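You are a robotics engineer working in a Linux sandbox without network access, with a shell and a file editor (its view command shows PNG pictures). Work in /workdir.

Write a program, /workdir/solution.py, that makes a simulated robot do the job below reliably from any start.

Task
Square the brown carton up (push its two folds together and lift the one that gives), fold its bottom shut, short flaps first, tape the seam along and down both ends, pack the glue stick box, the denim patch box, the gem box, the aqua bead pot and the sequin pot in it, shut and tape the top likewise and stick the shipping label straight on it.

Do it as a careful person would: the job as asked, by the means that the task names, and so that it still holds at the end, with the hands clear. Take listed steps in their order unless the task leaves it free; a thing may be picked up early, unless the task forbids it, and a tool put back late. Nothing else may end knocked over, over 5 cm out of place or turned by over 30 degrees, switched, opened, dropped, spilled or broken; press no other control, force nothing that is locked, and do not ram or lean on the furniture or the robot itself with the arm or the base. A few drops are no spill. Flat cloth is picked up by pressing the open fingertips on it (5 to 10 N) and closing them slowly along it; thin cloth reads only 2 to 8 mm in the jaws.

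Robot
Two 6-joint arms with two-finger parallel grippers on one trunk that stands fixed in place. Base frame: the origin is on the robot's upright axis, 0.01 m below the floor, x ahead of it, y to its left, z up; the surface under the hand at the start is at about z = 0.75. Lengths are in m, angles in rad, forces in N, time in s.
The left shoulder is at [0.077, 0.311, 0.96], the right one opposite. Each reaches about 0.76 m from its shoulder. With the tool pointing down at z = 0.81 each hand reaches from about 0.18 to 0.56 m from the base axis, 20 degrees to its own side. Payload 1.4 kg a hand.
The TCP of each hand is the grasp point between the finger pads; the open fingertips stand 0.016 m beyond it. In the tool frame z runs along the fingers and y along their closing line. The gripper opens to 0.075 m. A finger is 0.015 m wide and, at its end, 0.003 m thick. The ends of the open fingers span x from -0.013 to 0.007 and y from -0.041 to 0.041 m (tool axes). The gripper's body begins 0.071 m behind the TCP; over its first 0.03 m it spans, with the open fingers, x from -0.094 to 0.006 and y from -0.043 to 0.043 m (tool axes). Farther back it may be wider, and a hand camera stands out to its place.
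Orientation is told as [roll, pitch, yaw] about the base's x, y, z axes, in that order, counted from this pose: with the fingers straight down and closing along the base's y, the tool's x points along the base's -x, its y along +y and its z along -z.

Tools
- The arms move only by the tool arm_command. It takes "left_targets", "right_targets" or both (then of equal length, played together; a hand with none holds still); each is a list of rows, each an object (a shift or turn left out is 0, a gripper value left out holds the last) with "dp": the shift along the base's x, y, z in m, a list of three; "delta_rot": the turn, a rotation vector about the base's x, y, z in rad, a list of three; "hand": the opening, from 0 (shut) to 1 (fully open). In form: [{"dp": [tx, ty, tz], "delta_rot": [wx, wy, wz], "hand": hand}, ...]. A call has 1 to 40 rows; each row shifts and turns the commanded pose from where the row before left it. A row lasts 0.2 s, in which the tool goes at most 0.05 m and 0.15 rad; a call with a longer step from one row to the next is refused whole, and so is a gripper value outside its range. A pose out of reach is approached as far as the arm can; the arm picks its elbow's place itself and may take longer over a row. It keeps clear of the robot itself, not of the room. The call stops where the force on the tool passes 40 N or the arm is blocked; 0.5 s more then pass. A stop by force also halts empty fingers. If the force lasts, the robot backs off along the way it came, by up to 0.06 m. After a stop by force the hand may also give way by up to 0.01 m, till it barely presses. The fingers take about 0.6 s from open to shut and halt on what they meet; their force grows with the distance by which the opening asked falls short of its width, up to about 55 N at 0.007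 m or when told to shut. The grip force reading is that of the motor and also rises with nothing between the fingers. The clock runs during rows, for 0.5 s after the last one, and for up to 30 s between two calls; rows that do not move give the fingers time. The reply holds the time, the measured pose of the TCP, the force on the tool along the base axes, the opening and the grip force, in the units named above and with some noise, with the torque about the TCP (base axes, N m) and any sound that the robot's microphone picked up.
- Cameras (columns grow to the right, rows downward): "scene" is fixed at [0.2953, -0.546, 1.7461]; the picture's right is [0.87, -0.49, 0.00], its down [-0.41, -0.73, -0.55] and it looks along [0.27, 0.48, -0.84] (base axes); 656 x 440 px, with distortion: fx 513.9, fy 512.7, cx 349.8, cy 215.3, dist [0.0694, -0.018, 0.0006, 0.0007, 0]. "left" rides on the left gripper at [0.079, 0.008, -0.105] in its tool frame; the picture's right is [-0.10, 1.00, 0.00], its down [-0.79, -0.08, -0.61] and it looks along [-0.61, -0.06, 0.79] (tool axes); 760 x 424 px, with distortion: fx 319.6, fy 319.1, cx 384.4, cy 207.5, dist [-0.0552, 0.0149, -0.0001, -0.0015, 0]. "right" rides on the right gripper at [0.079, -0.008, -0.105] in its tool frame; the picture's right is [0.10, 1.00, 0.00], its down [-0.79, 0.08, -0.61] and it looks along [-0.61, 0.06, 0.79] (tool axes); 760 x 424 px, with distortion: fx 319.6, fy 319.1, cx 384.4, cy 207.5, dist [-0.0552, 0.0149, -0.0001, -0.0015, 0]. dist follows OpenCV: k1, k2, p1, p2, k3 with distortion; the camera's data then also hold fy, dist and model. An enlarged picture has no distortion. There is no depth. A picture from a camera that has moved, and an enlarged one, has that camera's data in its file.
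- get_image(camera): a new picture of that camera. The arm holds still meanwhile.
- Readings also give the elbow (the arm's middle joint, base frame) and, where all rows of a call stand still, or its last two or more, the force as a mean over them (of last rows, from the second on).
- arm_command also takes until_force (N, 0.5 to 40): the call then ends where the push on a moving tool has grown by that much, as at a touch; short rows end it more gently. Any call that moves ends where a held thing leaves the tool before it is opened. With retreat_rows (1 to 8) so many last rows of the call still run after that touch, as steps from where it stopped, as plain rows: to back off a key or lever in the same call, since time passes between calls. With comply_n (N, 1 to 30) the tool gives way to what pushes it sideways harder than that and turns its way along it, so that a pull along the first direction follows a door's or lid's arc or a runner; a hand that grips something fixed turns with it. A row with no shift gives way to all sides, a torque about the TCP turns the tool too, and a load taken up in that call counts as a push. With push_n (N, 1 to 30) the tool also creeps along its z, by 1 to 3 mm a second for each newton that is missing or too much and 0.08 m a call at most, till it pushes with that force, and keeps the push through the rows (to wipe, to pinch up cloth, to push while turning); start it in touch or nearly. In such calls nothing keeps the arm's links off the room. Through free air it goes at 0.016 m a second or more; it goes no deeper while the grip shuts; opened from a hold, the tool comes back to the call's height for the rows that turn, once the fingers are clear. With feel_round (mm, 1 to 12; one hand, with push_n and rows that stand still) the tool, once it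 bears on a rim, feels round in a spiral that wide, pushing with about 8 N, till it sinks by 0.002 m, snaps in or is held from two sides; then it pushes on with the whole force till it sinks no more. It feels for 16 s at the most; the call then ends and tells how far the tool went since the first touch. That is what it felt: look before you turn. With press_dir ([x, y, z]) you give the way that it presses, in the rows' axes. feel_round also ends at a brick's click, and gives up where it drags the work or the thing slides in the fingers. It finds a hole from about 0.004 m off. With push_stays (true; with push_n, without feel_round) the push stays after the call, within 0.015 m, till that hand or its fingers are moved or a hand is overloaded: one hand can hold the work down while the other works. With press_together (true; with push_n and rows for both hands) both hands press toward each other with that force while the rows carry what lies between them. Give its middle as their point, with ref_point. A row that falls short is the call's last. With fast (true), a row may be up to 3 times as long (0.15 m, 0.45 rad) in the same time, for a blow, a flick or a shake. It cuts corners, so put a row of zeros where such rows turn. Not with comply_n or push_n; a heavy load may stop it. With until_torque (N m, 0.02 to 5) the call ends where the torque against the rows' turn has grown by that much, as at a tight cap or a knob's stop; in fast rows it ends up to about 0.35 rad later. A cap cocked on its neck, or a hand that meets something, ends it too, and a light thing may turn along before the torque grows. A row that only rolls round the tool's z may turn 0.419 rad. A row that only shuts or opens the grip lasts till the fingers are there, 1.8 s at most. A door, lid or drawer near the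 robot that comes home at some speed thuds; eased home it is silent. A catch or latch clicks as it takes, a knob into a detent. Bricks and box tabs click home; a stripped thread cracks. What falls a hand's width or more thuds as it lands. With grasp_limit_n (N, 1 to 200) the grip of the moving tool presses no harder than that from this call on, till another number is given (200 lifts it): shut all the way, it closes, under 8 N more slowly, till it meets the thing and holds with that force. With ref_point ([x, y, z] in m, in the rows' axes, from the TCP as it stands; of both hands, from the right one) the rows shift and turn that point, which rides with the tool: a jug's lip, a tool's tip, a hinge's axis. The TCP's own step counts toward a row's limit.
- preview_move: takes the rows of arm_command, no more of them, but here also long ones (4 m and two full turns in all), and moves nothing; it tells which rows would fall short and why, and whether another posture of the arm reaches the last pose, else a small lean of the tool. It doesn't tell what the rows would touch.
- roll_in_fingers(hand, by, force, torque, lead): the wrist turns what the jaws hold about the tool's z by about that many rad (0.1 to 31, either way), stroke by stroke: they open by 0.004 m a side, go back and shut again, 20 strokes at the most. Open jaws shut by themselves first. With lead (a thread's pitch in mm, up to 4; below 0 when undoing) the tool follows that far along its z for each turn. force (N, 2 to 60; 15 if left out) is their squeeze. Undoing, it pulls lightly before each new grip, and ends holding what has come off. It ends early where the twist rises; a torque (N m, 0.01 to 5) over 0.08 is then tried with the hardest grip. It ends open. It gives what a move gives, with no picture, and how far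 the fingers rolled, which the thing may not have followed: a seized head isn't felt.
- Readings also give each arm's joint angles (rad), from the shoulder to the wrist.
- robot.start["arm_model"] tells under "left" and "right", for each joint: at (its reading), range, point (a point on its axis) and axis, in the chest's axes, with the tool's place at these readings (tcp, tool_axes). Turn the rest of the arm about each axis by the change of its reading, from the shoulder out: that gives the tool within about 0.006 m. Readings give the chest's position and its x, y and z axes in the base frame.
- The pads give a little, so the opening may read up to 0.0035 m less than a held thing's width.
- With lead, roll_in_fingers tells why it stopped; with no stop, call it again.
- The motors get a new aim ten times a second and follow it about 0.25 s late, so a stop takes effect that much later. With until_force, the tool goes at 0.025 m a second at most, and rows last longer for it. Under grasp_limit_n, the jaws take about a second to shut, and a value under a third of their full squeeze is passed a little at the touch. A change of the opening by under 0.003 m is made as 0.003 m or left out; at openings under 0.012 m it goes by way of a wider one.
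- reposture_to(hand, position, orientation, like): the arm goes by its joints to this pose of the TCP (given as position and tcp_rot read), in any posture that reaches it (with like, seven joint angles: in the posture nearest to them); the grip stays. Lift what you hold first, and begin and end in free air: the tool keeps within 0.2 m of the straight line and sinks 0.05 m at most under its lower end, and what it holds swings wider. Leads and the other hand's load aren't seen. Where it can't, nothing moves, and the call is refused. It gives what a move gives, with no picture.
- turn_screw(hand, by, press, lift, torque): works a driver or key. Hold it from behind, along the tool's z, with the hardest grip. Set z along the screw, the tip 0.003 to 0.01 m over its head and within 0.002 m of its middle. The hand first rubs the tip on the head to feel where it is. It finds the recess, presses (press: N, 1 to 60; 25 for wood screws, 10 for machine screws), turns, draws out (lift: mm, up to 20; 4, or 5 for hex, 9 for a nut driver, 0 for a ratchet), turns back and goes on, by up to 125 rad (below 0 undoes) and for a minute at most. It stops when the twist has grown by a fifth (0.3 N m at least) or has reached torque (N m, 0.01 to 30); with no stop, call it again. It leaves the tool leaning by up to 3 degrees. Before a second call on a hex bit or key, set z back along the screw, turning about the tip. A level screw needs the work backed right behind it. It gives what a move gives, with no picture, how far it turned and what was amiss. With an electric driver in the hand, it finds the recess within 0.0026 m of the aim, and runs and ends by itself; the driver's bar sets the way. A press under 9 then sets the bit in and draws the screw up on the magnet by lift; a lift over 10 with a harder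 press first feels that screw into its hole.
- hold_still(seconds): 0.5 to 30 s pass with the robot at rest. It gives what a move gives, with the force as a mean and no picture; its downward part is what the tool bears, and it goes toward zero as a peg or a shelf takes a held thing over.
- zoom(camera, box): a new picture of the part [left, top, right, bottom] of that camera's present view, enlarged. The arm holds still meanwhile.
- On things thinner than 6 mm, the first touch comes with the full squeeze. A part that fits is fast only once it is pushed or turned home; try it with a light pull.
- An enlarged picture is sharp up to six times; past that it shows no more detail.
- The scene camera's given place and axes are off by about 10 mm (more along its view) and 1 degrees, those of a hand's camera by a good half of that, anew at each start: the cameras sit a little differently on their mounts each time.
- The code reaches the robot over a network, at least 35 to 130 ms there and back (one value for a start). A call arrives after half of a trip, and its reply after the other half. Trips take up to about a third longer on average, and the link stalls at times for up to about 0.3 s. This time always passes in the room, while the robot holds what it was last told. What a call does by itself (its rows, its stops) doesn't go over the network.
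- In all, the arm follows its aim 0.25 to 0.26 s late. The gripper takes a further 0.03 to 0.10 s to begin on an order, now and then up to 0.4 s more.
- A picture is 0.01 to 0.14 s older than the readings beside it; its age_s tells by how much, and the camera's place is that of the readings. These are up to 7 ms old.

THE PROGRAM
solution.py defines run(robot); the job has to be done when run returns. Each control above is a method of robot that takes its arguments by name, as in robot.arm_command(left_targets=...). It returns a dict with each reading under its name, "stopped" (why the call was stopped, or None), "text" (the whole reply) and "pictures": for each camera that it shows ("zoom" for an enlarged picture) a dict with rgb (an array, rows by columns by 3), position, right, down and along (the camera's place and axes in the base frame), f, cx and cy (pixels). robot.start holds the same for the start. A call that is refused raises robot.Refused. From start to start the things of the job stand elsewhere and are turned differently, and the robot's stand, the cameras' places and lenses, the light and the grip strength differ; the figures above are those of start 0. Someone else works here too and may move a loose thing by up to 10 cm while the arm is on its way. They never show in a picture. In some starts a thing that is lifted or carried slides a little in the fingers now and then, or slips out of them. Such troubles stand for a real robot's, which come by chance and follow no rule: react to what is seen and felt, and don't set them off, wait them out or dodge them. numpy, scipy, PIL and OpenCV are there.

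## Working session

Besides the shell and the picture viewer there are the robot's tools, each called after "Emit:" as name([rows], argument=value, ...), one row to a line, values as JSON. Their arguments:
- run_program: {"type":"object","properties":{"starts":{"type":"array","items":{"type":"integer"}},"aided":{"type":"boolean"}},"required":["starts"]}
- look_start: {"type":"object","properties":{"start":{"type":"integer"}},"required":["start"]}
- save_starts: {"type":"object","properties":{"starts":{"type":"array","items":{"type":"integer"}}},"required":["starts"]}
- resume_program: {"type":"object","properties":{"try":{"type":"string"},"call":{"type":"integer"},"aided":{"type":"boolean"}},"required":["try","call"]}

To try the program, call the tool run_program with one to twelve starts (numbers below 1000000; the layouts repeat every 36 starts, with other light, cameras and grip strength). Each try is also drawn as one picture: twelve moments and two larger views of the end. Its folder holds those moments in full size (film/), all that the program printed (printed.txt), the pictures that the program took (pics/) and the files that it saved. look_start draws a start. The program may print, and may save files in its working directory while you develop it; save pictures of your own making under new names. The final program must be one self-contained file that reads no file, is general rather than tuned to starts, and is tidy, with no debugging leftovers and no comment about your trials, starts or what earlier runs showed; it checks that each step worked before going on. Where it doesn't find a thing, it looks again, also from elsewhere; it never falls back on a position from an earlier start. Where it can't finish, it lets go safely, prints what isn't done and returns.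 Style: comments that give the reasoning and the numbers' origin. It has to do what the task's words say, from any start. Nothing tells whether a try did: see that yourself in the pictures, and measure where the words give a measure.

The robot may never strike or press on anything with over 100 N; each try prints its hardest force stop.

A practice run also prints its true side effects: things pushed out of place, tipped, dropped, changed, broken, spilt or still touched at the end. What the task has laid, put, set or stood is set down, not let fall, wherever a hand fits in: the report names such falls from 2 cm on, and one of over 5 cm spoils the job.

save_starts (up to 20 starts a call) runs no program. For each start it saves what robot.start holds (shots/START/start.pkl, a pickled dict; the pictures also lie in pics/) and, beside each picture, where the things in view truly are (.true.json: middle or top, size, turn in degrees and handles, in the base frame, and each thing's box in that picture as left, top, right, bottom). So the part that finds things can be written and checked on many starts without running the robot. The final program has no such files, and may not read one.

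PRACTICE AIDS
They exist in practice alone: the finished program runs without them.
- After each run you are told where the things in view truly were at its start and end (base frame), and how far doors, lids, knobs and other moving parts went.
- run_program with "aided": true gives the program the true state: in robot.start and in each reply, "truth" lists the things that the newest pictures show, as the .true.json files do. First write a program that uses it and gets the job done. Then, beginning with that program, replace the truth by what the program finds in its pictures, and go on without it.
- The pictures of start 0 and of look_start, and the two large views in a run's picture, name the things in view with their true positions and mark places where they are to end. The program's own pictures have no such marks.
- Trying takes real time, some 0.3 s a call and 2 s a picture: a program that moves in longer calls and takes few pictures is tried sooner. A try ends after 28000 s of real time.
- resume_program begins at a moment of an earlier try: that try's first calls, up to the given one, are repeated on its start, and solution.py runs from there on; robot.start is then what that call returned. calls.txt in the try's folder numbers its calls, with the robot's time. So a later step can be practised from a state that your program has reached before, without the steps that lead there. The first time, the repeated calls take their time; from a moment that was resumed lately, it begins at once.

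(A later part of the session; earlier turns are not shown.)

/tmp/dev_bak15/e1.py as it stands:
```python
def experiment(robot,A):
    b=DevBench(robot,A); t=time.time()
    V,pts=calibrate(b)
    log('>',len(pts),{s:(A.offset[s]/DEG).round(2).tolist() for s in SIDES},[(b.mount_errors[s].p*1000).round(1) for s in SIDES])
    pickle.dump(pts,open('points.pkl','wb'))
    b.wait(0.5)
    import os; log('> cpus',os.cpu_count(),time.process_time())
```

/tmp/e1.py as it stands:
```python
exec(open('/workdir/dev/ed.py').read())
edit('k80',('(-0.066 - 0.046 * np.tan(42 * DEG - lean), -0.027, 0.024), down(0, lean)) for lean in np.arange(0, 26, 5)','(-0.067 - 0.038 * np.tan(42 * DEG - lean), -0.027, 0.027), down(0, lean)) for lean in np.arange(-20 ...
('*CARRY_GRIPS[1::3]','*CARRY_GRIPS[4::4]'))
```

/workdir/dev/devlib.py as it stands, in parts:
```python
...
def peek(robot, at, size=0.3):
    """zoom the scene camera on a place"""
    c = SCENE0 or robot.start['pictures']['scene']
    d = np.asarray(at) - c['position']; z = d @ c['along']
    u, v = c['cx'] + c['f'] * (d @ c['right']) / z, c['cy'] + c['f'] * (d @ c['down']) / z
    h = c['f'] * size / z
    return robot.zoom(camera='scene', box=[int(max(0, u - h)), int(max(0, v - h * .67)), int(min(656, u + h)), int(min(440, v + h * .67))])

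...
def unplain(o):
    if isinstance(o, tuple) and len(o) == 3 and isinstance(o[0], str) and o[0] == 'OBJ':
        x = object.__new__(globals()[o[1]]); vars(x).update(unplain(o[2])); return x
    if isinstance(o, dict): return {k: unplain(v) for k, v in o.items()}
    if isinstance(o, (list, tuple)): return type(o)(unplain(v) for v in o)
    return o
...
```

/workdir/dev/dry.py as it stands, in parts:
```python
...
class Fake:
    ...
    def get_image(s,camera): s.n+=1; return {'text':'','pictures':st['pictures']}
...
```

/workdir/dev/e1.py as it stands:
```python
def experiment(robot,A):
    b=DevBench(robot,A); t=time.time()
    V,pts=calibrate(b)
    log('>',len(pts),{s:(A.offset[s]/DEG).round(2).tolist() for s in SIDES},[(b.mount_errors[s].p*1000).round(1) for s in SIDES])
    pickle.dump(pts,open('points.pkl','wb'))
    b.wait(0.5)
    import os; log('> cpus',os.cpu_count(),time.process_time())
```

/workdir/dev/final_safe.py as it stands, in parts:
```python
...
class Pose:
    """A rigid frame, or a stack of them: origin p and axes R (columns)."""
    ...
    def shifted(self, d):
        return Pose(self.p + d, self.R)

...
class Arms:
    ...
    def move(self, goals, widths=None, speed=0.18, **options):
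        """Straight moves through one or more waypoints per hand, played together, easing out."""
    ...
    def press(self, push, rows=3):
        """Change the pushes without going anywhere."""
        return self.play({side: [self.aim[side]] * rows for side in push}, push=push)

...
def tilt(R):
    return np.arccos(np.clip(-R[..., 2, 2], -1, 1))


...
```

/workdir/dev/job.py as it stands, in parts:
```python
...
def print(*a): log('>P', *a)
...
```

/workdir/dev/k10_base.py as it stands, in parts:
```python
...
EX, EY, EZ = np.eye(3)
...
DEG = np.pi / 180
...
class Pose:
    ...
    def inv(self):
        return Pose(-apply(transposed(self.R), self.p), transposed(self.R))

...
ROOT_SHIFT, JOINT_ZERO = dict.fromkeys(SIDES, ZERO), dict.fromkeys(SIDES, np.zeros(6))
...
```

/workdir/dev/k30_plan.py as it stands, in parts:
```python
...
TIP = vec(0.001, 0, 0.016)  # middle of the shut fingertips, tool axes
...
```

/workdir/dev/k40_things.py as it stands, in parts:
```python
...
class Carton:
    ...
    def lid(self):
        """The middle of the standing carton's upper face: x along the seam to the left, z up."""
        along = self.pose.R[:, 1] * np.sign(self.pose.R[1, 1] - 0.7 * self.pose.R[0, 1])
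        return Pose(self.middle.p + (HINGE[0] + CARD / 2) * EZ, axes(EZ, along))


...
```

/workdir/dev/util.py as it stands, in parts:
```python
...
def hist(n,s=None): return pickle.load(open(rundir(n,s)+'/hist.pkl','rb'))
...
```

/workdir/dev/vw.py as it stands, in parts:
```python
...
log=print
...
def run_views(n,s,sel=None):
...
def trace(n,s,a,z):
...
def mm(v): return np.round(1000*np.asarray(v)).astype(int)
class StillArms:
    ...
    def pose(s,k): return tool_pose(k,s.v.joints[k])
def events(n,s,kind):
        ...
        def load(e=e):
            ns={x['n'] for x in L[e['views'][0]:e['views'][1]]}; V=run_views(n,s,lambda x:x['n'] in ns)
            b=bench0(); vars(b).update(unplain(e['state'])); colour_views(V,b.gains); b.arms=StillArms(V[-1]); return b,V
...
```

View /workdir/dev/m.png

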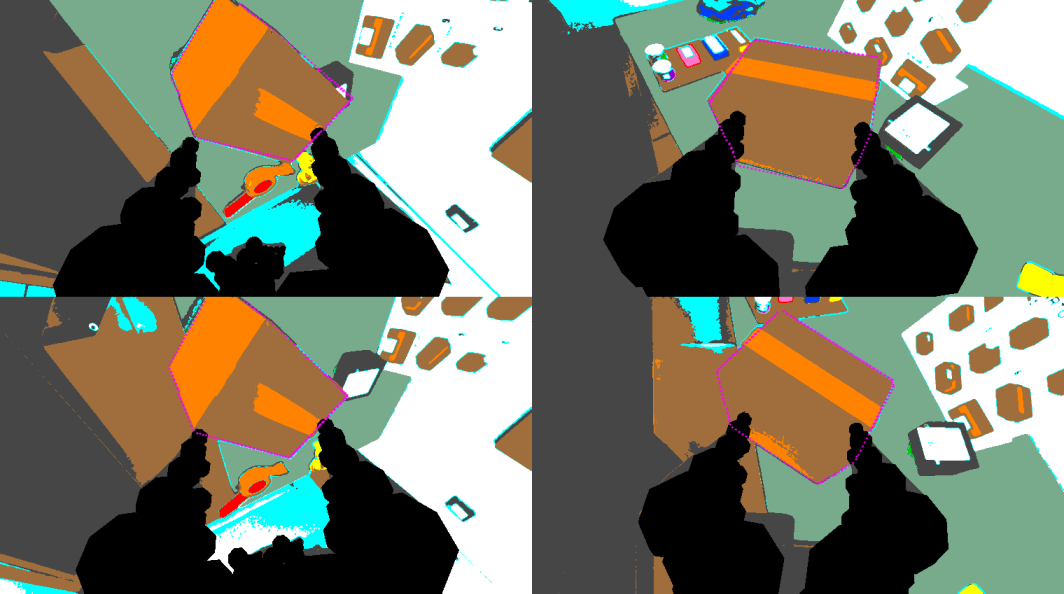

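```bash
cd /workdir && cat > /tmp/a.py <<'EOF'
exec(open('/workdir/dev/vw.py').read())
for h,c,P in trace(70,67,470,496):
    t=c.lid.inv()@P[LEFT]; print(h['n'],mm(t@TIP),np.round(t.R[:,2],2),np.round(t.R[:,0],2),round(h['push'][LEFT][2]),'gun',mm(c.lid.inv()@(P[RIGHT]@h['point'][RIGHT])),(h.get('heard') or '')[:30])
EOF
python3 /tmp/a.py; ls runs/070_start67/film | tr '\n' ' '; grep -E "^ *(49[0-6])\b" runs/070_start67/calls.txt | cut -c1-100; ls runs/070_start67/pics | wc -l
```

```text
470 [67  7  3] [-0.48  0.03 -0.88] [ 0.88 -0.   -0.48] -12 gun [-31  -4  12] rip, rip
471 [58  2  7] [-0.51  0.01 -0.86] [ 0.86  0.   -0.51] 0 gun [-31  -4  12] 
472 [58  2 54] [-0.52  0.01 -0.86] [ 0.86 -0.   -0.52] 0 gun [-31  -4  12] 
473 [ 501 -251   71] [-0.17 -0.18 -0.97] [ 0.67  0.7  -0.25] 0 gun [-31  -5  12] 
474 [ 500 -251   71] [-0.17 -0.18 -0.97] [ 0.67  0.7  -0.25] 0 gun [38 -3 14] rip, rip
475 [ 498 -252   70] [-0.18 -0.18 -0.97] [ 0.67  0.7  -0.25] 0 gun [107  -3  14] rip, rip, rip
476 [ 500 -251   71] [-0.17 -0.18 -0.97] [ 0.67  0.7  -0.25] 0 gun [112  -1  13] 
477 [ 500 -251   71] [-0.18 -0.18 -0.97] [ 0.67  0.7  -0.25] 0 gun [112  -2  14] 
478 [ 46 -67  45] [-0.65  0.51 -0.57] [ 0.74  0.59 -0.32] 0 gun [112  -2  14] 
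479 [ 44 -64   2] [-0.65  0.53 -0.55] [ 0.75  0.59 -0.31] 0 gun [112  -2  14] 
480 [ 44 -62   3] [-0.65  0.54 -0.54] [ 0.75  0.58 -0.32] -8 gun [112  -2  14] 
481 [ 44 -62   3] [-0.65  0.54 -0.54] [ 0.75  0.58 -0.32] -8 gun [138   0  10] 
482 [ 44 -62   3] [-0.65  0.54 -0.54] [ 0.75  0.58 -0.32] -8 gun [137   2  -7] 
483 [ 44 -61   6] [-0.65  0.54 -0.53] [ 0.75  0.58 -0.32] -19 gun [135   3  -7] 
484 [ 44 -61   6] [-0.65  0.54 -0.53] [ 0.75  0.58 -0.32] -19 gun [138   2 -19] 
485 [ 44 -61   6] [-0.65  0.54 -0.53] [ 0.75  0.58 -0.32] -19 gun [130   0 -15] 
486 [ 44 -61   5] [-0.65  0.54 -0.53] [ 0.75  0.58 -0.32] -19 gun [132  -1 -15] rip
487 [ 44 -61   5] [-0.65  0.54 -0.53] [ 0.75  0.58 -0.31] -19 gun [132  -2 -62] rip
488 [ 44 -61   5] [-0.65  0.54 -0.53] [ 0.75  0.58 -0.32] -19 gun [129  -2 -69] 
489 [ 44 -61   5] [-0.65  0.54 -0.53] [ 0.75  0.58 -0.32] -19 gun [149 -15 -50] 
490 [ 44 -63   2] [-0.65  0.53 -0.55] [ 0.75  0.58 -0.32] -8 gun [149 -15 -50] 
491 [ 44 -63   2] [-0.65  0.53 -0.55] [ 0.75  0.58 -0.32] -8 gun [161   3 -57] 
492 [ 44 -63   2] [-0.65  0.53 -0.55] [ 0.75  0.58 -0.32] -8 gun [161   4  38] snap
493 [ 45 -64   2] [-0.65  0.52 -0.55] [ 0.74  0.59 -0.33] 0 gun [163   5  36] 
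494 [ 31 -63  16] [-0.63  0.53 -0.56] [ 0.75  0.59 -0.3 ] 0 gun [147   6  11] 
495 [ 328 -201   59] [-0.22 -0.12 -0.97] [ 0.85  0.47 -0.25] 0 gun [ 91 142  23] 
496 [ 328 -201   59] [-0.22 -0.12 -0.97] [ 0.85  0.46 -0.25] 0 gun [-76 193  33] 
00_0s.png 01_37s.png 02_74s.png 03_111s.png 04_208s.png 05_321s.png 06_471s.png 07_669s.png 08_925s.png 09_1084s.png 10_1266s.png 11_1430s.png 490 1050.5 s arm_command
491 1051.9 s arm_command
492 1055.1 s arm_command
493 1056.3 s arm_command
494 1057.5 s arm_command
495 1061.7 s arm_command
496 1067.7 s arm_command
248
```

```bash
cd /workdir && cat > /tmp/a.py <<'EOF'
exec(open('/workdir/dev/vw.py').read())
for d in sorted(glob.glob('/workdir/runs/069_start*')+glob.glob('/workdir/runs/070_start*')):
  n,s=int(d.split('/')[-1][:3]),int(d.split('start')[1]); H=hist(n,s); E=[e for e in pickle.load(open(d+'/events.pkl','rb')) if e['kind']=='gun']; out=[]
  for e in E:
    c=unplain(e['state'])['carton']; last=None
    for h in [h for h in H if h['n']>e['n'] and h['call']=='arm_command'][:40]:
        JOINT_ZERO.update(h['offset']); ROOT_SHIFT.update(h['root'])
        A=object.__new__(Arms); A.reply=h; A.sent={k:Pose(*v) for k,v in h['sent'].items()}
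        if not 0.02<h['right_gripper_width']<0.024: break
        if 'snap' in (h.get('heard') or ''):
            p=mm(c.lid.inv()@(A.pose(RIGHT)@h['point'][RIGHT])); last=f"{p[0]},{p[2]} F{h['right_ft_force'][2]:.0f}"
    out.append(str(last))
  print(s,*out,sep='|',end='  ')
EOF
python3 /tmp/a.py; echo; python3 - <<'EOF'
exec(open('/workdir/dev/vw.py').read())
for h in hist(70,67):
    if 492<=h['n']<=495:
        for t in h.get('truth') or []:
            if t['name'] in('brown carton','brown carton left wall','brown carton right wall','brown carton back wall'): print(h['n'],t['name'][13:],np.round(t['centre'],3),{k:v for k,v in t.items() if k in('tilt','turn','touching','held')})
EOF
```

```text
36|167,37 F-11|164,35 F-10  38|-1,42 F-9|164,39 F-11  39|168,41 F-10|136,-11 F-2|160,38 F-12  40|171,36 F-10|-378,-46 F-1|-392,-44 F-2|-428,-44 F-0|162,39 F-10  41|164,38 F-10|-391,-43 F0|161,38 F-11  42|165,36 F-10|164,37 F-10  44|161,40 F-9|164,37 F-10  46|162,38 F-11|-329,-43 F0|-328,-41 F-0|161,36 F-11  48|167,35 F-10|161,37 F-11  49|168,35 F-10|163,34 F-11  51|161,35 F-11|158,36 F-10  52|3,43 F-8|165,34 F-10  54|167,38 F-10|160,38 F-12  55|164,35 F-10|165,36 F-11  56|0,46 F-8|162,37 F-11|166,36 F-10|166,37 F-10  60|164,38 F-10|163,35 F-12  61|163,36 F-11|162,37 F-11  62|166,37 F-11|161,36 F-11  63|166,36 F-11|160,38 F-11  64|164,39 F-11|166,39 F-10  67|162,39 F-11  68|169,39 F-10|163,38 F-10|164,36 F-11  69|-1,45 F-8  70|168,38 F-11|165,40 F-10  
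492 right wall [0.363 0.013 0.884] {}
492 back wall [ 0.383 -0.132  0.884] {}
493 right wall [0.364 0.013 0.886] {}
493 back wall [ 0.384 -0.132  0.885] {}
494 right wall [0.357 0.023 0.937] {}
494 back wall [ 0.374 -0.12   0.906] {}
495 right wall [0.368 0.185 0.898] {}
495 back wall [0.432 0.053 0.882] {}
```

```bash
cd /workdir && python3 - <<'EOF'
exec(open('/workdir/dev/vw.py').read())
for h in hist(70,67):
    if h['n'] in (492,494,495): print(h['n'],h.get('heard'),h['left_ft_force'],h['left_moment'],h['left_gripper_width'],[k for k in h if 'touch' in k], h.get('text','')[-200:])
EOF
grep -n "class DevBench" -A16 dev/devlib.py; grep -n "def run" -A25 dev/devlib.py | head -50; ls dev/*.py | tr '\n' ' '
```

```text
492 snap [-1.7, 0.9, 5.4] [-0.03, 0.0, -0.06] 0.0 []  -0.3331, 1.217]
right joints allow a turn about the tool's z of: [2.269, -1.745]
chest position: [0.0, 0.0001, 0.96]
chest axes: [[1.0, 0.0, 0.0001], [0.0, 1.0, 0.0], [-0.0001, 0.0, 1.0]]
heard: snap
494 None [-1.6, -0.6, -6.2] [-0.01, -0.18, 0.0] 0.0 [] ow: [0.04, -0.3331, 1.217]
left joints allow a turn about the tool's z of: [2.443, -1.745]
chest position: [0.0001, 0.0001, 0.96]
chest axes: [[1.0, 0.0, -0.0001], [0.0, 1.0, 0.0], [0.0001, 0.0, 1.0]]
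495 None [6.0, 2.8, 4.1] [-0.04, -0.16, 0.05] 0.0 [] ght_elbow: [0.04, -0.3331, 1.217]
left joints allow a turn about the tool's z of: [1.396, -2.967]
chest position: [0.0001, 0.0001, 0.96]
chest axes: [[1.0, 0.0, 0.0], [0.0, 1.0, 0.0], [0.0, 0.0, 1.0]]
162:class DevBench(Bench):
163-    def __init__(self, robot, arms):
164-        if getattr(robot, 'saved', None): self.robot = robot; vars(self).update(unplain(robot.saved))
165-        else: Bench.__init__(self, robot)
166-        self.arms = arms
167-        robot.state_fn = lambda: plain({k: v for k, v in vars(self).items() if k not in ('robot', 'arms', 'eyes')})
168-    def view(self, side):
169-        v = Bench.view(self, side); r = self.robot
170-        VIEWLOG.append(dict(n=r.n, tag=TAG[0], side=side, q=v.joints[side], pose=plain(v.pose), truth={k: r.truth[k] for k in r.seen}, opening={s: self.arms.opening(s) for s in SIDES}, other=self.arms.joints(OTHER[side])))
171-        return v
172-    def take_truth(self):
173-            robot = self.robot
174-            self.table = robot.table
175-            self.places = {n: true_place(robot, n) for n in SHAPES if n in robot.truth or n in (FEEDER, BOARD) or (n == GUN and 'red tape gun' in robot.truth)}
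176-            x = robot.truth['shipping label']['centre'][0]
177-            self.clutter = Boxes.spanning((x + 0.04, x + 0.3, -0.2, 0.3, self.table, self.table + 0.27))
178-            robot.seen = set(robot.truth); self.carton = true_carton(robot)
111:def run(robot):
112-    t0 = time.time()
113-    spy = Spy(robot, RESUME_N)
114-    arms = Arms(spy) if 'left_position' in spy.start else None
115-    if RESUME:
116-        h = pickle.loads(RESUME)
117-        spy.start = {**h['reply'], **spy.start}
118-        spy.truth = {**h['truth'], **spy.truth}; ROOT_SHIFT.update(h.get('root', {})); JOINT_ZERO.update(h['offset'])
119-        arms = Arms(spy)
120-        arms.aim = {s: Pose(*a) for s, a in h['aim'].items()}
121-        arms.sent = {s: Pose(*a) for s, a in h['sent'].items()}; arms.going = h['going']; arms.push = h['push']; arms.wanted = h['wanted']; arms.trim = h['trim']; arms.width = h['width']; arms.point = h.get('point', arms.point); arms.burden = h.get('burden', arms.burden)
122-        if h['reply'].get('stopped'): [arms.resync(s) for s in SIDES]
123-        spy.saved = h.get('state')
124-    spy.arms = arms
125-    try:
126-        experiment(spy, arms)
127-    except Exception:
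128-        log(traceback.format_exc()); _print([l.strip()[:150] for l in traceback.format_exc().split('\n') if l.strip() and '^^' not in l and 'File' not in l][2:][-4:])
129-    spy.save()
130-    log('real time', round(time.time() - t0))
131-
132-def describe(R):
133-    return f"z{np.round(R[:,2],2)} cam{np.round(R[:,0],2)}"
134-CAM = {LEFT: (vec(0.079, 0.008, -0.105), axes(vec(-0.61, -0.06, 0.79), vec(-0.1, 1, 0))), RIGHT: (vec(0.079, -0.008, -0.105), axes(vec(-0.61, 0.06, 0.79), vec(0.1, 1, 0)))}
135-def hand_peek(robot, A, side, at, size=0.08):
136-    d = (A.pose(side) @ Pose(*CAM[side])).inv() @ at
dev/a.py dev/build.py dev/devlib.py dev/dry.py dev/e1.py dev/ed.py dev/ends.py dev/ev.py dev/final.py dev/final_safe.py dev/job.py dev/k10_base.py dev/k20_arms.py dev/k30_plan.py dev/k40_things.py dev/k45_calib.py dev/k50_bench.py dev/k60_eyes.py dev/k65_find.py dev/k70_carton.py dev/k75_flaps.py dev/k80_tape.py dev/k85_pack.py dev/k90_label.py dev/k95_main.py dev/lid.py dev/mont.py dev/names.py dev/off.py dev/set.py dev/sim.py dev/stubs.py dev/tapes.py dev/util.py dev/vw.py 
```

```bash
cd /workdir && grep -n "^def " dev/devlib.py | cut -c1-120; grep -n "def peek" -A12 dev/devlib.py
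```

```text
9:def log(*a):
77:def true_flat(robot):
82:def true_carton(robot, guess=None):
99:def true_gun(robot):
103:def peek(robot, at, size=0.3):
111:def run(robot):
132:def describe(R):
135:def hand_peek(robot, A, side, at, size=0.08):
142:def plain(o):
148:def unplain(o):
154:def true_place(robot, name):
191:def standing(x, y, yaw, up):
103:def peek(robot, at, size=0.3):
104-    """zoom the scene camera on a place"""
105-    c = SCENE0 or robot.start['pictures']['scene']
106-    d = np.asarray(at) - c['position']; z = d @ c['along']
107-    u, v = c['cx'] + c['f'] * (d @ c['right']) / z, c['cy'] + c['f'] * (d @ c['down']) / z
108-    h = c['f'] * size / z
109-    return robot.zoom(camera='scene', box=[int(max(0, u - h)), int(max(0, v - h * .67)), int(min(656, u + h)), int(min(440, v + h * .67))])
110-
111-def run(robot):
112-    t0 = time.time()
113-    spy = Spy(robot, RESUME_N)
114-    arms = Arms(spy) if 'left_position' in spy.start else None
115-    if RESUME:
```

```bash
cd /workdir && python3 - <<'EOF'
exec(open('/workdir/dev/vw.py').read())
L=[(h['n'],h['aim'],h['push']) for h in hist(70,67) if 488<=h['n']<=494]
open('/workdir/dev/e1.py','w').write(f"STEPS=pickle.loads({pickle.dumps(L)!r})\n"+'''
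def experiment(robot, A):
    for n, aim, push in STEPS:
        side = LEFT if n in (490, 493, 494) else RIGHT
        if n in (490, 493): A.press({side: push[side]}, rows=4 if n == 490 else 3)
        else: A.move({side: Pose(*aim[side])}, speed=0.18 if n == 494 else 0.025 if push[side].any() else 0.05, push={side: push[side]})
        log('>', n, A.reply.get('heard'))
        if n in (489, 491, 492, 494):
            peek(robot, (0.38, 0.02, 0.94), 0.17); robot.get_image(camera=LEFT)
    robot.get_image(camera=RIGHT)
    A.move({LEFT: A.aim[LEFT].shifted(0.02 * EZ)})
    peek(robot, (0.38, 0.02, 0.94), 0.17); robot.get_image(camera=LEFT)
''')
EOF
python3 dev/build.py e1.py 67 70 487
```

```text
resume 070_start67 487
```

Emit:
resume_program(try="070_start67", call=487, aided=true)

```text
start 67: the program ran to its end; ended at 1060 s after 19 calls; force stops 0; side effects: order carton front bottom is still touched; order tape gun is still touched; picture: runs/071_start67/film.png
truly, at the start (base frame, m): glue stick box middle [0.44, 0.28, 0.768], turned 179.0 degrees; brown carton inside top [0.471, 0.11, 0.836], turned -104.0 degrees; denim patch box middle [0.441, 0.36, 0.767], turned 179.0 degrees; gem box middle [0.443, 0.442, 0.769], turned 179.0 degrees; aqua bead pot middle [0.489, 0.519, 0.775], turned 179.0 degrees; sequin pot middle [0.399, 0.521, 0.775], turned 179.0 degrees; shipping label middle [0.724, -0.162, 0.823], turned -88.0 degrees; brown carton back bottom flap middle [0.381, -0.042, 0.759], turned to 0.0 degrees (shut 90.0, open 0.0); brown carton right bottom flap middle [0.376, -0.077, 0.753], turned to -0.0 degrees (shut 90.0, open 0.0); brown carton front bottom flap middle [0.423, 0.123, 0.75], turned to 0.0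 degrees (shut 90.0, open 0.0); brown carton back wall middle [0.472, -0.065, 0.759], turned to 178.0 degrees (shut 90.0, open 0.0); brown carton right wall middle [0.463, -0.1, 0.753], turned to 2.0 degrees (shut 90.0, open 0.0); brown carton left bottom flap middle [0.436, 0.156, 0.756], turned to 0.0 degrees (shut 90.0, open 0.0); order board middle [0.442, 0.4, 0.752], turned 179.0 degrees; brown carton left wall middle [0.523, 0.133, 0.756], turned to 2.0 degrees (shut 90.0, open 0.0); brown carton back top flap middle [0.563, -0.089, 0.759], turned to 0.0 degrees (shut 90.0, open 0.0)
truly, at the end (base frame, m): brown carton middle [0.501, 0.0, 0.93], turned 134.0 degrees; glue stick box middle [0.44, 0.28, 0.768], turned 179.0 degrees; brown carton inside top [0.444, -0.071, 0.966], turned 134.0 degrees; denim patch box middle [0.441, 0.36, 0.767], turned 179.0 degrees; gem box middle [0.443, 0.442, 0.769], turned 179.0 degrees; sequin pot middle [0.399, 0.521, 0.775], turned 179.0 degrees; shipping label middle [0.724, -0.162, 0.823], turned -88.0 degrees; brown carton front bottom flap middle [0.476, -0.043, 0.975], turned to 90.1 degrees (shut 90.0, open 0.0); red tape gun middle [0.341, 0.033, 1.118], turned -41.0 degrees; brown carton right bottom flap middle [0.387, -0.014, 0.986], turned to 98.1 degrees (shut 90.0, open 0.0); brown carton right wall middle [0.354, 0.027, 0.959], turned to 87.8 degrees (shut 90.0, open 0.0); brown carton back bottom flap middle [0.409, -0.098, 0.97], turned to 90.4 degrees (shut 90.0, open 0.0); brown carton left bottom flap middle [0.496, -0.122, 0.945], turned to 91.8 degrees (shut 90.0, open 0.0); brown carton back wall middle [0.37, -0.114, 0.918], turned to 92.2 degrees (shut 90.0, open 0.0); brown carton left wall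 middle [0.517, -0.14, 0.889], turned to 87.8 degrees (shut 90.0, open 0.0); brown carton back top flap middle [0.357, -0.089, 0.828], turned to 0.4 degrees (shut 90.0, open 0.0)
truly, parts that move: brown carton back bottom flap turns from 90 (shut) to 0 (open) degrees: 0 at the start, -9.8 to 90.5 on the way, 90.4 at the end; brown carton right bottom flap turns from 90 (shut) to 0 (open) degrees: -0 at the start, -2.4 to 160.4 on the way, 98.1 at the end; brown carton front bottom flap turns from 90 (shut) to 0 (open) degrees: 0 at the start, -1.6 to 90.3 on the way, 90.1 at the end; brown carton back wall turns from 90 (shut) to 0 (open) degrees: 178 at the start, 47 to 178 on the way, 92.2 at the end; brown carton right wall turns from 90 (shut) to 0 (open) degrees: 2 at the start, 2 to 133 on the way, 87.8 at the end; brown carton left bottom flap turns from 90 (shut) to 0 (open) degrees: 0 at the start, -1.8 to 150.5 on the way, 91.8 at the end; brown carton left wall turns from 90 (shut) to 0 (open) degrees: 2 at the start, 2 to 133 on the way, 87.8 at the end; brown carton back top flap turns from 90 (shut) to 0 (open) degrees: 0 at the start, -1.1 to 3.2 on the way, 0.4 at the end
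```

```bash
cd /workdir && grep '^>' runs/071_start67/log.txt | tr '\n' ' '; python3 - <<'EOF'
import cv2,glob,os,numpy as np
fs=sorted(glob.glob('/workdir/runs/071_start67/pics/*.png'),key=lambda f:int(os.path.basename(f).split('_')[0]))[-11:]
print([os.path.basename(f) for f in fs])
z=[cv2.resize(cv2.imread(f),(450,300)) for f in fs if 'zoom' in f]; l=[cv2.resize(cv2.imread(f)[0:424,62:698],(450,300)) for f in fs if 'left' in f]
cv2.imwrite('/workdir/dev/m.png',np.vstack([np.hstack([z[0],z[2],z[4]]),np.hstack([l[0],l[2],l[4]])]))
EOF
```

```text
> 488 None > 489 None > 490 None > 491 None > 492 snap > 493 None > 494 None ['541_zoom.png', '542_left.png', '545_zoom.png', '546_left.png', '548_zoom.png', '549_left.png', '552_zoom.png', '553_left.png', '554_right.png', '556_zoom.png', '557_left.png']
```

View /workdir/dev/m.png

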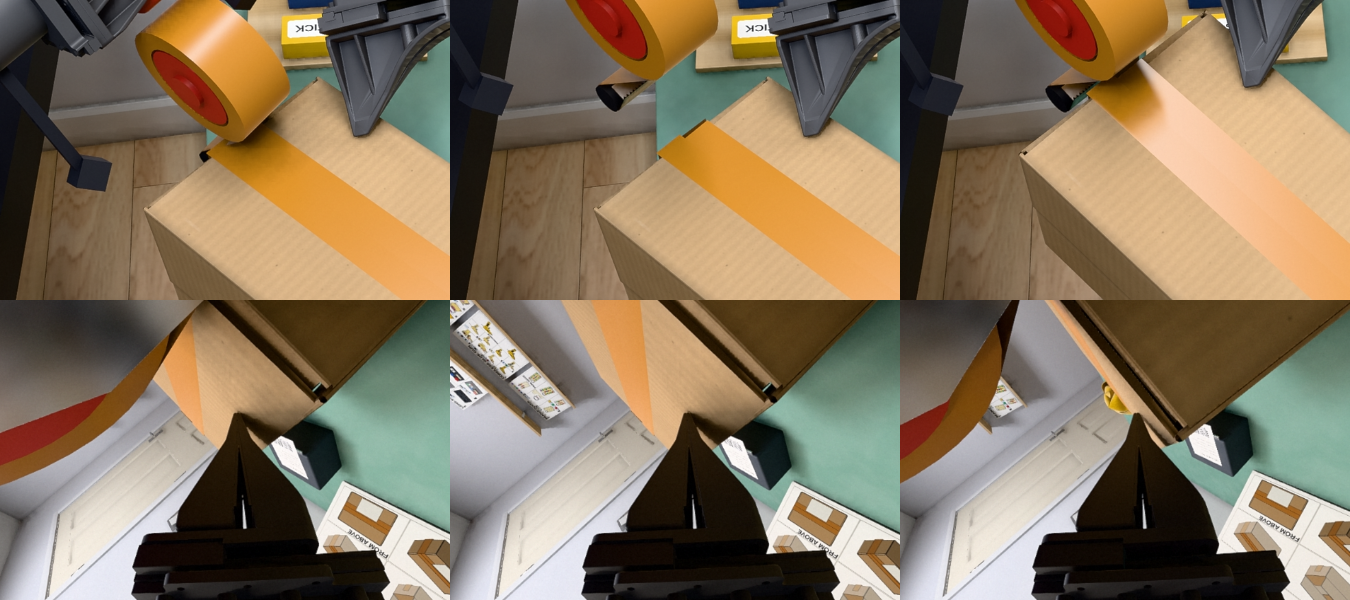

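```bash
cd /workdir && cat > /tmp/a.py <<'EOF'
exec(open('/workdir/dev/vw.py').read())
out=[]
for d in sorted(glob.glob('/workdir/runs/069_start*')+glob.glob('/workdir/runs/070_start*')):
  n,s=int(d.split('/')[-1][:3]),int(d.split('start')[1]); H=hist(n,s); E=[e for e in pickle.load(open(d+'/events.pkl','rb')) if e['kind']=='gun']
  for e in E:
    c=unplain(e['state'])['carton']
    for h in [h for h in H if h['n']>e['n'] and h['call']=='arm_command'][:40]:
        if h['push'][LEFT][2]<-18:
            t=c.lid.inv()@Pose(*h['aim'][LEFT]); out.append(f"{e['step']}:{mm(t@TIP)[0]}/{tilt(t.R)/DEG:.0f}"); break
print(*out)
EOF
python3 /tmp/a.py; cat dev/k90_label.py; dev/X 70 63 11 | head -60 | cut -c1-150
```

```text
5:0/61 10:-3/41 5:-2/41 10:49/73 5:48/48 10:75/61 5:53/70 10:-4/61 10:47/48 5:51/48 10:-3/56 10:47/48 5:-1/48 10:48/48 5:47/48 10:-3/61 5:49/48 10:-5/48 10:-3/62 10:47/41 5:-1/61 10:75/70 5:0/56 10:-2/53 5:45/48 10:-6/36 5:50/48 10:48/61 5:-2/61 10:-3/41 5:48/48 10:0/61 5:-1/61 5:46/48 5:49/60 5:50/48 5:49/61 10:-3/48 5:48/48 10:-4/53 5:50/48 10:45/48 5:49/48 10:45/40 5:49/48 10:48/40 5:45/56 5:3/61 5:-1/61 10:49/48 5:49/66 5:50/48 10:-2/61


# ----------------------------------------------------------------------------
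# The label
# ----------------------------------------------------------------------------
LABEL_OPENING, LABEL_GRIP, LABEL_PRESS = 0.025, 25.0, 6.0
LABEL_BITE = 0.014  # so far the jaws reach over the 0.024 that stand out from the feeder
LABEL_PITCH = 15 * DEG  # level fingers would bring the wrist onto the table
LABEL_HANG = LABEL_LONG - LABEL_BITE
HANGING_LABEL = Boxes.spanning((-0.04, 0.05, -0.035, 0.035, -0.004, 0.004)).at(Pose(-0.02 * EZ, rot(EY, 25 * DEG)))
# The label droops from the jaws. It lands on its far edge, and the jaws come down round that edge by these angles.
LAYING = vec(45, 32, 20, 10, 4) * DEG


def laying_stroke(goal, tips):
    """The fingertips' poses `tips` on the label, led to where the label lies at `goal`, and then drawn off it."""
    arc = vec(LABEL_HANG * (1 - 0.99 * np.cos(LAYING)), 0, 0.99 * LABEL_HANG * np.sin(LAYING))
    off = np.r_[np.zeros(len(arc)), 1][:, None] * (0.008 * EZ - 0.03 * tips.R[..., None, :, 2])
    return goal @ Pose(tips.p[..., None, :] + np.vstack([arc, arc[-1]]) + off, (rot(EY, 20 * DEG) @ tips.R)[..., None, :, :]) @ Pose(-TIP)


def label_places(bench):
    """Lengthwise on a long flap, clear of the seam."""
    return bench.carton.lid @ planar(*grid((0, -0.035, 0.035), (-0.044, 0.044), [0], (0, np.pi)))


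def plan_taking_label(bench):
    """The best scored plan for taking the label in a grip with which it can also be laid."""
    slant, face = grid(np.arange(-50, 51, 5) * DEG, (-1, 1))
    tips = Pose(vec(LABEL_BITE - LABEL_LONG / 2, -0.022 * np.sin(slant), 0), rot(EZ, slant) @ axes(EX, face[:, None] * EY))
    pitched = Pose(tips.p, rot(EY, LABEL_PITCH) @ tips.R)[:, None].shifted([(-0.04, 0, 0.004), ZERO, (-0.015, 0, 0.075)])
    taking, plans = bench.places[FEEDER] @ LABEL_ON_FEEDER @ pitched @ Pose(-TIP), []
    for goal in label_places(bench):
        laying = laying_stroke(goal, tips)
        strokes = Pose(np.hstack([taking.p, laying.p]), np.hstack([taking.R, laying.R]))
        plans.append(bench.weigh({RIGHT: (strokes, 2 * slant**2)}, {RIGHT: 0.012}, touched=(CARTON, FEEDER), alone=True))
    return min(plans, key=lambda scored: scored[0])


def dabs(goal, places, opening):
    """Ways for the left hand to come down, go over and onto each of the places along the label and rise again, and their costs."""
    tips = goal @ vec(np.pad(np.repeat(places, 2), 1, "edge"), 0, np.r_[0.045, np.tile((0.022, 0), len(places)), 0.045])
    crosswise = ATTITUDES[:, 2, 1] ** 2 + (ATTITUDES[..., 1] @ goal.R[:, 0]) ** 2
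    return Pose(tips, ATTITUDES[:, None]) @ Pose(-TIP), tilt(ATTITUDES) ** 2 + (opening > 0) * 100 * crosswise


def plan_laying(bench, goal):
    bench, stroke = bench.supposing(load=dict.fromkeys(SIDES, NO_BALLS)), laying_stroke(goal, bench.label_grip)
    score, plan = bench.weigh({RIGHT: (stroke[None], 20 * abs((bench.carton.lid.inv() @ goal).p[0]))}, {RIGHT: 0.012}, alone=True)
    if score >= HOPELESS:
        return score, None
    more, hold = bench.weigh({RIGHT: (stroke[None, [-2] * 6 + [-1] * 2], 0), LEFT: dabs(goal, (0.042, 0.018, -0.006), 0)},
                             {RIGHT: 0.012, LEFT: 0}, pushes={LEFT: -LABEL_PRESS * EZ})
    return score + more, (plan, goal, hold[LEFT])


def grip_on_label(bench, hand):
    tips = (bench.places[FEEDER] @ LABEL_ON_FEEDER).inv() @ hand @ Pose(TIP)
    return Pose(tips.p * (1, 1, 0), rot(-EY, LABEL_PITCH) @ tips.R)


def rate_labelling(bench):
    score, plan = plan_taking_label(bench)
    holding = bench.supposing(label_grip=grip_on_label(bench, plan[RIGHT][1]))
    return score + min(plan_laying(holding, goal)[0] for goal in label_places(bench))


def labelling_wish(x, y, yaw):
    """The hand comes in low from the right, where the feeder stands."""
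    return ((x - 0.47) / 0.06) ** 2 + ((y - 0.05) / 0.06) ** 2 + ((yaw - 35) / 30) ** 2


def measure_feeder(bench):
    """The feeder's place, height included, as the label on it shows it from three sides."""
    for may_have_moved in (True, False):
        label = bench.places[FEEDER] @ LABEL_ON_FEEDER
        views = sum((bench.look(label.p, {RIGHT: label.R @ eye}, 0.24) for eye in ((-0.7, 0.7, 1), (-0.7, -0.7, 1), (-1, 0, 0.5))), [])
        place, quality = fit_place(views, LOOKS[FEEDER][0], bench.places[FEEDER], *LOOKS[FEEDER][1:3], height=0.004)
        if quality > GOOD_FIT:
            return place
        require(may_have_moved, "the label can't be made out on its feeder")
        find(bench, FEEDER, bench.places[FEEDER].p)


def take_label(bench):
    """Pinch the label off its feeder."""
    arms, label = bench.arms, bench.places[FEEDER] @ LABEL_ON_FEEDER
    stroke = bench.decide("take the label", [plan_taking_label(bench)])[RIGHT]
    bench.travel({RIGHT: stroke[0]}, {RIGHT: LABEL_OPENING})
    arms.move({RIGHT: stroke[0].toward(stroke[1], 0.5)}, speed=0.04)
    arms.settle(RIGHT)
    arms.move({RIGHT: stroke[1]}, speed=0.03)
    arms.settle(RIGHT, tries=2)
    arms.jaws({RIGHT: 0}, grasp_limit_n=LABEL_GRIP)
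    grip = grip_on_label(bench, arms.pose(RIGHT))
    arms.move({RIGHT: stroke[2]}, speed=0.04)
    # In the jaws the label is edge-on to the camera and too thin to feel, but the feeder shows whether it is gone.
    view, = bench.views(RIGHT)
    require((sample(view.colours, view.project(label @ patch(0.05, 0.055, 0)), HIDDEN) == WHITE).mean() < 0.3, "the label stayed on its feeder")
    bench.label_grip, bench.load[RIGHT] = grip, HANGING_LABEL.at(stroke[1].inv() @ label).balls()


def dab(bench, stroke):
    """Press spot by spot, since rubbing would drag the carton along. The last press stays."""
    for k in range(1, len(stroke) - 1, 2):
        bench.arms.move({LEFT: stroke[max(k - 2, 1):k + 1:2]}, speed=0.06, push={LEFT: ZERO})
        bench.arms.move({LEFT: stroke[k + 1]}, speed=0.03, push={LEFT: -LABEL_PRESS * EZ})


def lay_label(bench):
    """Bring the label from its feeder onto the lid. Returns its pose there."""
    arms = bench.arms
    if bench.label_grip is None:
        bench.rest(LEFT)
        bench.places[FEEDER] = measure_feeder(bench)
        if rate_labelling(bench) > 6:
            bring_carton(bench, None, rate_labelling, labelling_wish)
            bench.rest(LEFT)
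            bench.places[FEEDER] = measure_feeder(bench)
        take_label(bench)
    plan, goal, hold = approach(bench, CARTON, "stick the label on", lambda: [plan_laying(bench, goal) for goal in label_places(bench)], 0)
    stroke = plan[RIGHT]
    arms.settle(RIGHT)
    bench.label_grip, bench.load[RIGHT] = None, NO_BALLS
    arms.move({RIGHT: stroke[1:-1]}, speed=0.03)
    bench.travel({LEFT: hold[0]}, {LEFT: 0})
    dab(bench, hold)
    # The glue clings to the lower finger, which is drawn out from under the label while that is held.
    arms.move({RIGHT: stroke[-2].shifted(0.004 * EZ)}, {RIGHT: 0.012}, speed=0.01)
    arms.move({RIGHT: stroke[-1]}, speed=0.02)
    arms.move({LEFT: hold[-1]}, speed=0.06, push={LEFT: ZERO})
    return goal


def label_on_lid(bench):
    """Look at the carton for the label's pose; None if it isn't there."""
    views = find_carton(bench)
    place, quality = max((fit_place(views, convex(LABEL_CORNERS), goal, WHITE, CARDBOARD) for goal in label_places(bench)[::2]), key=lambda fit: fit[1])
    return place if quality > 0.3 else None


def stick_label(bench):
    arms = bench.arms
    goal = label_on_lid(bench) if bench.label_grip is None else None
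    if goal is None:
        goal = lay_label(bench)
    bench.rest(RIGHT)
    for opening in (0.016, 0.054):
        row = bench.choose("press the label on", {LEFT: dabs(goal, np.linspace(0.046, -0.046, 5), opening)}, {LEFT: opening})[LEFT]
        bench.travel({LEFT: row[0]}, {LEFT: opening})
        dab(bench, row)
        arms.move({LEFT: row[-1]}, speed=0.06, push={LEFT: ZERO})
    place = label_on_lid(bench)
    require(place is not None, "the label is not on the carton")
    require(abs(wrap(place.yaw - bench.carton.lid.yaw, np.pi)) < 7 * DEG, "the label is not straight")
> STEP 11 #916 t=1902
> #921 C (.446,-.070,40) up1 c91 90,90,90,90 90,90,90,90 | moved d[0 1 0] r0 c-0 f-0@3 
>P While sticking the label on: the label stayed on its feeder.
> #958 C (.446,-.070,40) up1 c91 90,90,90,90 90,90,90,90 | moved d[0 1 0] r0 c-0 f-0@3 
> #963 C (.446,-.070,40) up1 c91 90,90,90,90 90,90,90,90 | moved d[1 1 0] r0 c0 f-0@3 
> #976 locate label feeder False [43 -6 -5] 3
> #979 locate label feeder False [43 -6 -5] 3
> #982 locate label feeder False [43 -6 -5] 3
>P While sticking the label on: the label feeder can't be seen.
> #995 C (.446,-.070,40) up1 c91 90,90,90,90 90,90,90,90 | moved d[1 1 0] r0 c-0 f-0@3 
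> #1000 C (.446,-.070,40) up1 c91 90,90,90,90 90,90,90,90 | moved d[0 2 0] r0 c-0 f-0@3 
> #1013 locate label feeder False [43 -6 -5] 3
> #1016 locate label feeder False [43 -6 -5] 3
> #1019 locate label feeder False [43 -6 -5] 3
>P While sticking the label on: the label feeder can't be seen.
> #1032 C (.446,-.070,40) up1 c91 90,90,90,90 90,90,90,90 | moved d[0 2 0] r0 c-0 f-0@3 
> #1037 C (.446,-.070,40) up1 c91 90,90,90,90 90,90,90,90 | moved d[0 2 0] r0 c-0 f-0@3 
> #1050 locate label feeder False [43 -6 -5] 3
> #1053 locate label feeder False [43 -6 -5] 3
> #1056 locate label feeder False [43 -6 -5] 3
>P While sticking the label on: the label feeder can't be seen.
> #1069 C (.446,-.070,40) up1 c91 90,90,90,90 90,90,90,90 | moved d[0 2 0] r0 c-0 f-0@3 
> #1074 C (.446,-.070,40) up1 c91 90,90,90,90 90,90,90,90 | moved d[1 2 0] r0 c-0 f-0@3 
> #1087 locate label feeder False [43 -6 -5] 3
> #1090 locate label feeder False [43 -6 -5] 3
> #1093 locate label feeder False [43 -6 -5] 3
>P While sticking the label on: the label feeder can't be seen.
> #1106 C (.446,-.070,40) up1 c91 90,90,90,90 90,90,90,90 | moved d[1 1 0] r0 c-0 f-0@3 
> #1111 C (.446,-.070,40) up1 c91 90,90,90,90 90,90,90,90 | moved d[1 1 0] r0 c-0 f-0@3 
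> #1124 locate label feeder False [43 -6 -5] 3
> #1127 locate label feeder False [43 -6 -5] 3
> #1130 locate label feeder False [43 -6 -5] 3
>P While sticking the label on: the label feeder can't be seen.
> #1143 C (.446,-.070,40) up1 c91 90,90,90,90 90,90,90,90 | moved d[1 2 0] r0 c-0 f-0@3 
> #1148 C (.446,-.070,40) up1 c91 90,90,90,90 90,90,90,90 | moved d[1 2 0] r0 c-0 f-0@3 
> #1161 locate label feeder False [43 -6 -5] 3
> #1164 locate label feeder False [43 -6 -5] 3
> #1167 locate label feeder False [43 -6 -5] 3
>P While sticking the label on: the label feeder can't be seen.
> GAVE UP 11
```

```bash
cd /workdir && W=150 dev/Q 70 63 931 952 | sed -E 's/L\[[^|]*\| //'; python3 - <<'EOF'
exec(open('/workdir/dev/vw.py').read())
last=None
for h in hist(70,63):
    if 900<=h['n']<=980:
        s=[(t['name'][:5],list(map(float,np.round(t['centre'],3))),t.get('turn',t.get('yaw'))) for t in h.get('truth') or [] if 'label' in t['name']]
        if s and s!=last: print(h['n'],*s); last=s
V=run_views(70,63,lambda x:922<=x['n']<=973)
print([v.e['n'] for v in V])
V=[V[i] for i in (2,3,-3,-1)]
cv2.imwrite('/workdir/dev/m.png',cv2.resize(np.vstack([np.hstack([v.rgb for v in V[:2]]),np.hstack([v.rgb for v in V[2:]])]),None,fx=.65,fy=.65,interpolation=cv2.INTER_AREA)[...,::-1])
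EOF
grep -n "FEEDER\|LABEL" dev/k40_things.py
```

```text
#932 | R[.493 -.399 .891] e[0 2 -3] F[9 -4 1] w25.3
#933 | R[.479 -.415 .812] e[-1 1 -3] F[-2 2 7] w25.3
#934 | R[.498 -.415 .812] e[-2 2 -2] F[-5 0 4] w25.3
#935 | R[.501 -.416 .811] e[1 1 -3] F[-4 -1 7] w25.3
#936 | R[.503 -.416 .812] e[2 1 -2] F[2 0 -7] w25.3
#937 | R[.502 -.418 .813] e[2 -1 -1] F[4 0 -8] w25.3
#938 | R[.499 -.416 .815] e[-1 1 1] F[4 0 -6] w25.3
#939 | R[.518 -.416 .812] e[-3 2 0] F[-4 0 5] w25.3
#940 | R[.521 -.418 .812] e[0 0 1] F[-5 2 5] w25.3
#941 | R[.52 -.418 .811] e[0 -1 -1] F[-5 1 5] w4.6
#942 | R[.484 -.413 .82 ] e[-22 4 -66] F[12 -2 -22] w6.6
>P While sticking the label on: the label stayed on its feeder.
#945 | L[.268 .462 1.018] e[-2 2 -2] F[6 3 4] w75.0
#947 | R[.483 -.413 .82 ] e[-23 4 -67] F[11 -1 -22] w6.6
#949 | L[.268 .462 1.018] e[1 0 0] F[0 0 0] w75.0
#950 | L[.271 .461 1.022] e[1 1 2] F[5 3 5] w75.0
#951 | R[.487 -.414 .824] e[3 -1 -1] F[2 0 -3] w36.8
#952 | R[.272 -.461 1.02 ] e[2 -1 0] F[0 1 -4] w36.8 C[.526, -.012, .788] y-50 bt=90 rt=90
900 ('shipp', [0.586, -0.395, 0.811], -91.0)
905 ('shipp', [0.586, -0.395, 0.811], -91.0) ('label', [0.612, -0.396, 0.773], -91.0)
912 ('shipp', [0.586, -0.395, 0.811], -91.0)
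923 ('shipp', [0.586, -0.395, 0.811], -91.0) ('label', [0.612, -0.396, 0.773], -91.0)
941 ('shipp', [0.586, -0.395, 0.812], -91.0) ('label', [0.612, -0.396, 0.773], -91.0)
942 ('shipp', [0.55, -0.392, 0.818], -95.0) ('label', [0.574, -0.394, 0.774], -95.0)
943 ('shipp', [0.549, -0.391, 0.817], -95.0) ('label', [0.574, -0.393, 0.774], -95.0)
948 ('shipp', [0.548, -0.391, 0.816], -95.0) ('label', [0.573, -0.393, 0.773], -95.0)
951 ('shipp', [0.547, -0.391, 0.812], -95.0) ('label', [0.573, -0.393, 0.773], -95.0)
952 ('shipp', [0.547, -0.391, 0.811], -95.0) ('label', [0.573, -0.393, 0.773], -95.0)
953 ('shipp', [0.547, -0.391, 0.811], -95.0)
965 ('shipp', [0.547, -0.391, 0.811], -95.0) ('label', [0.573, -0.393, 0.773], -95.0)
[925, 928, 931, 944, 957, 958, 962, 963, 967, 970, 973]
98:LABEL_LONG, LABEL_WIDE = 0.114, 0.076
99:LABEL_CORNERS = vec(*grid((-LABEL_LONG / 2, LABEL_LONG / 2), (-LABEL_WIDE / 2, LABEL_WIDE / 2)), 0)
100:LABEL_ON_FEEDER = Pose((-0.027, 0, 0.075))  # its near end stands out by 0.024
101:FEEDER_SHAPE = Boxes.spanning((-0.06, 0.06, -0.059, 0.059, 0, 0.076), (-0.085, -0.06, -0.04, 0.04, 0.072, 0.076))
104:CARTON, GUN, FEEDER, BOARD = "carton", "tape gun", "label feeder", "board"
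111:SHAPES = {GUN: GUN_SHAPE, FEEDER: FEEDER_SHAPE, BOARD: BOARD_SHAPE,
```

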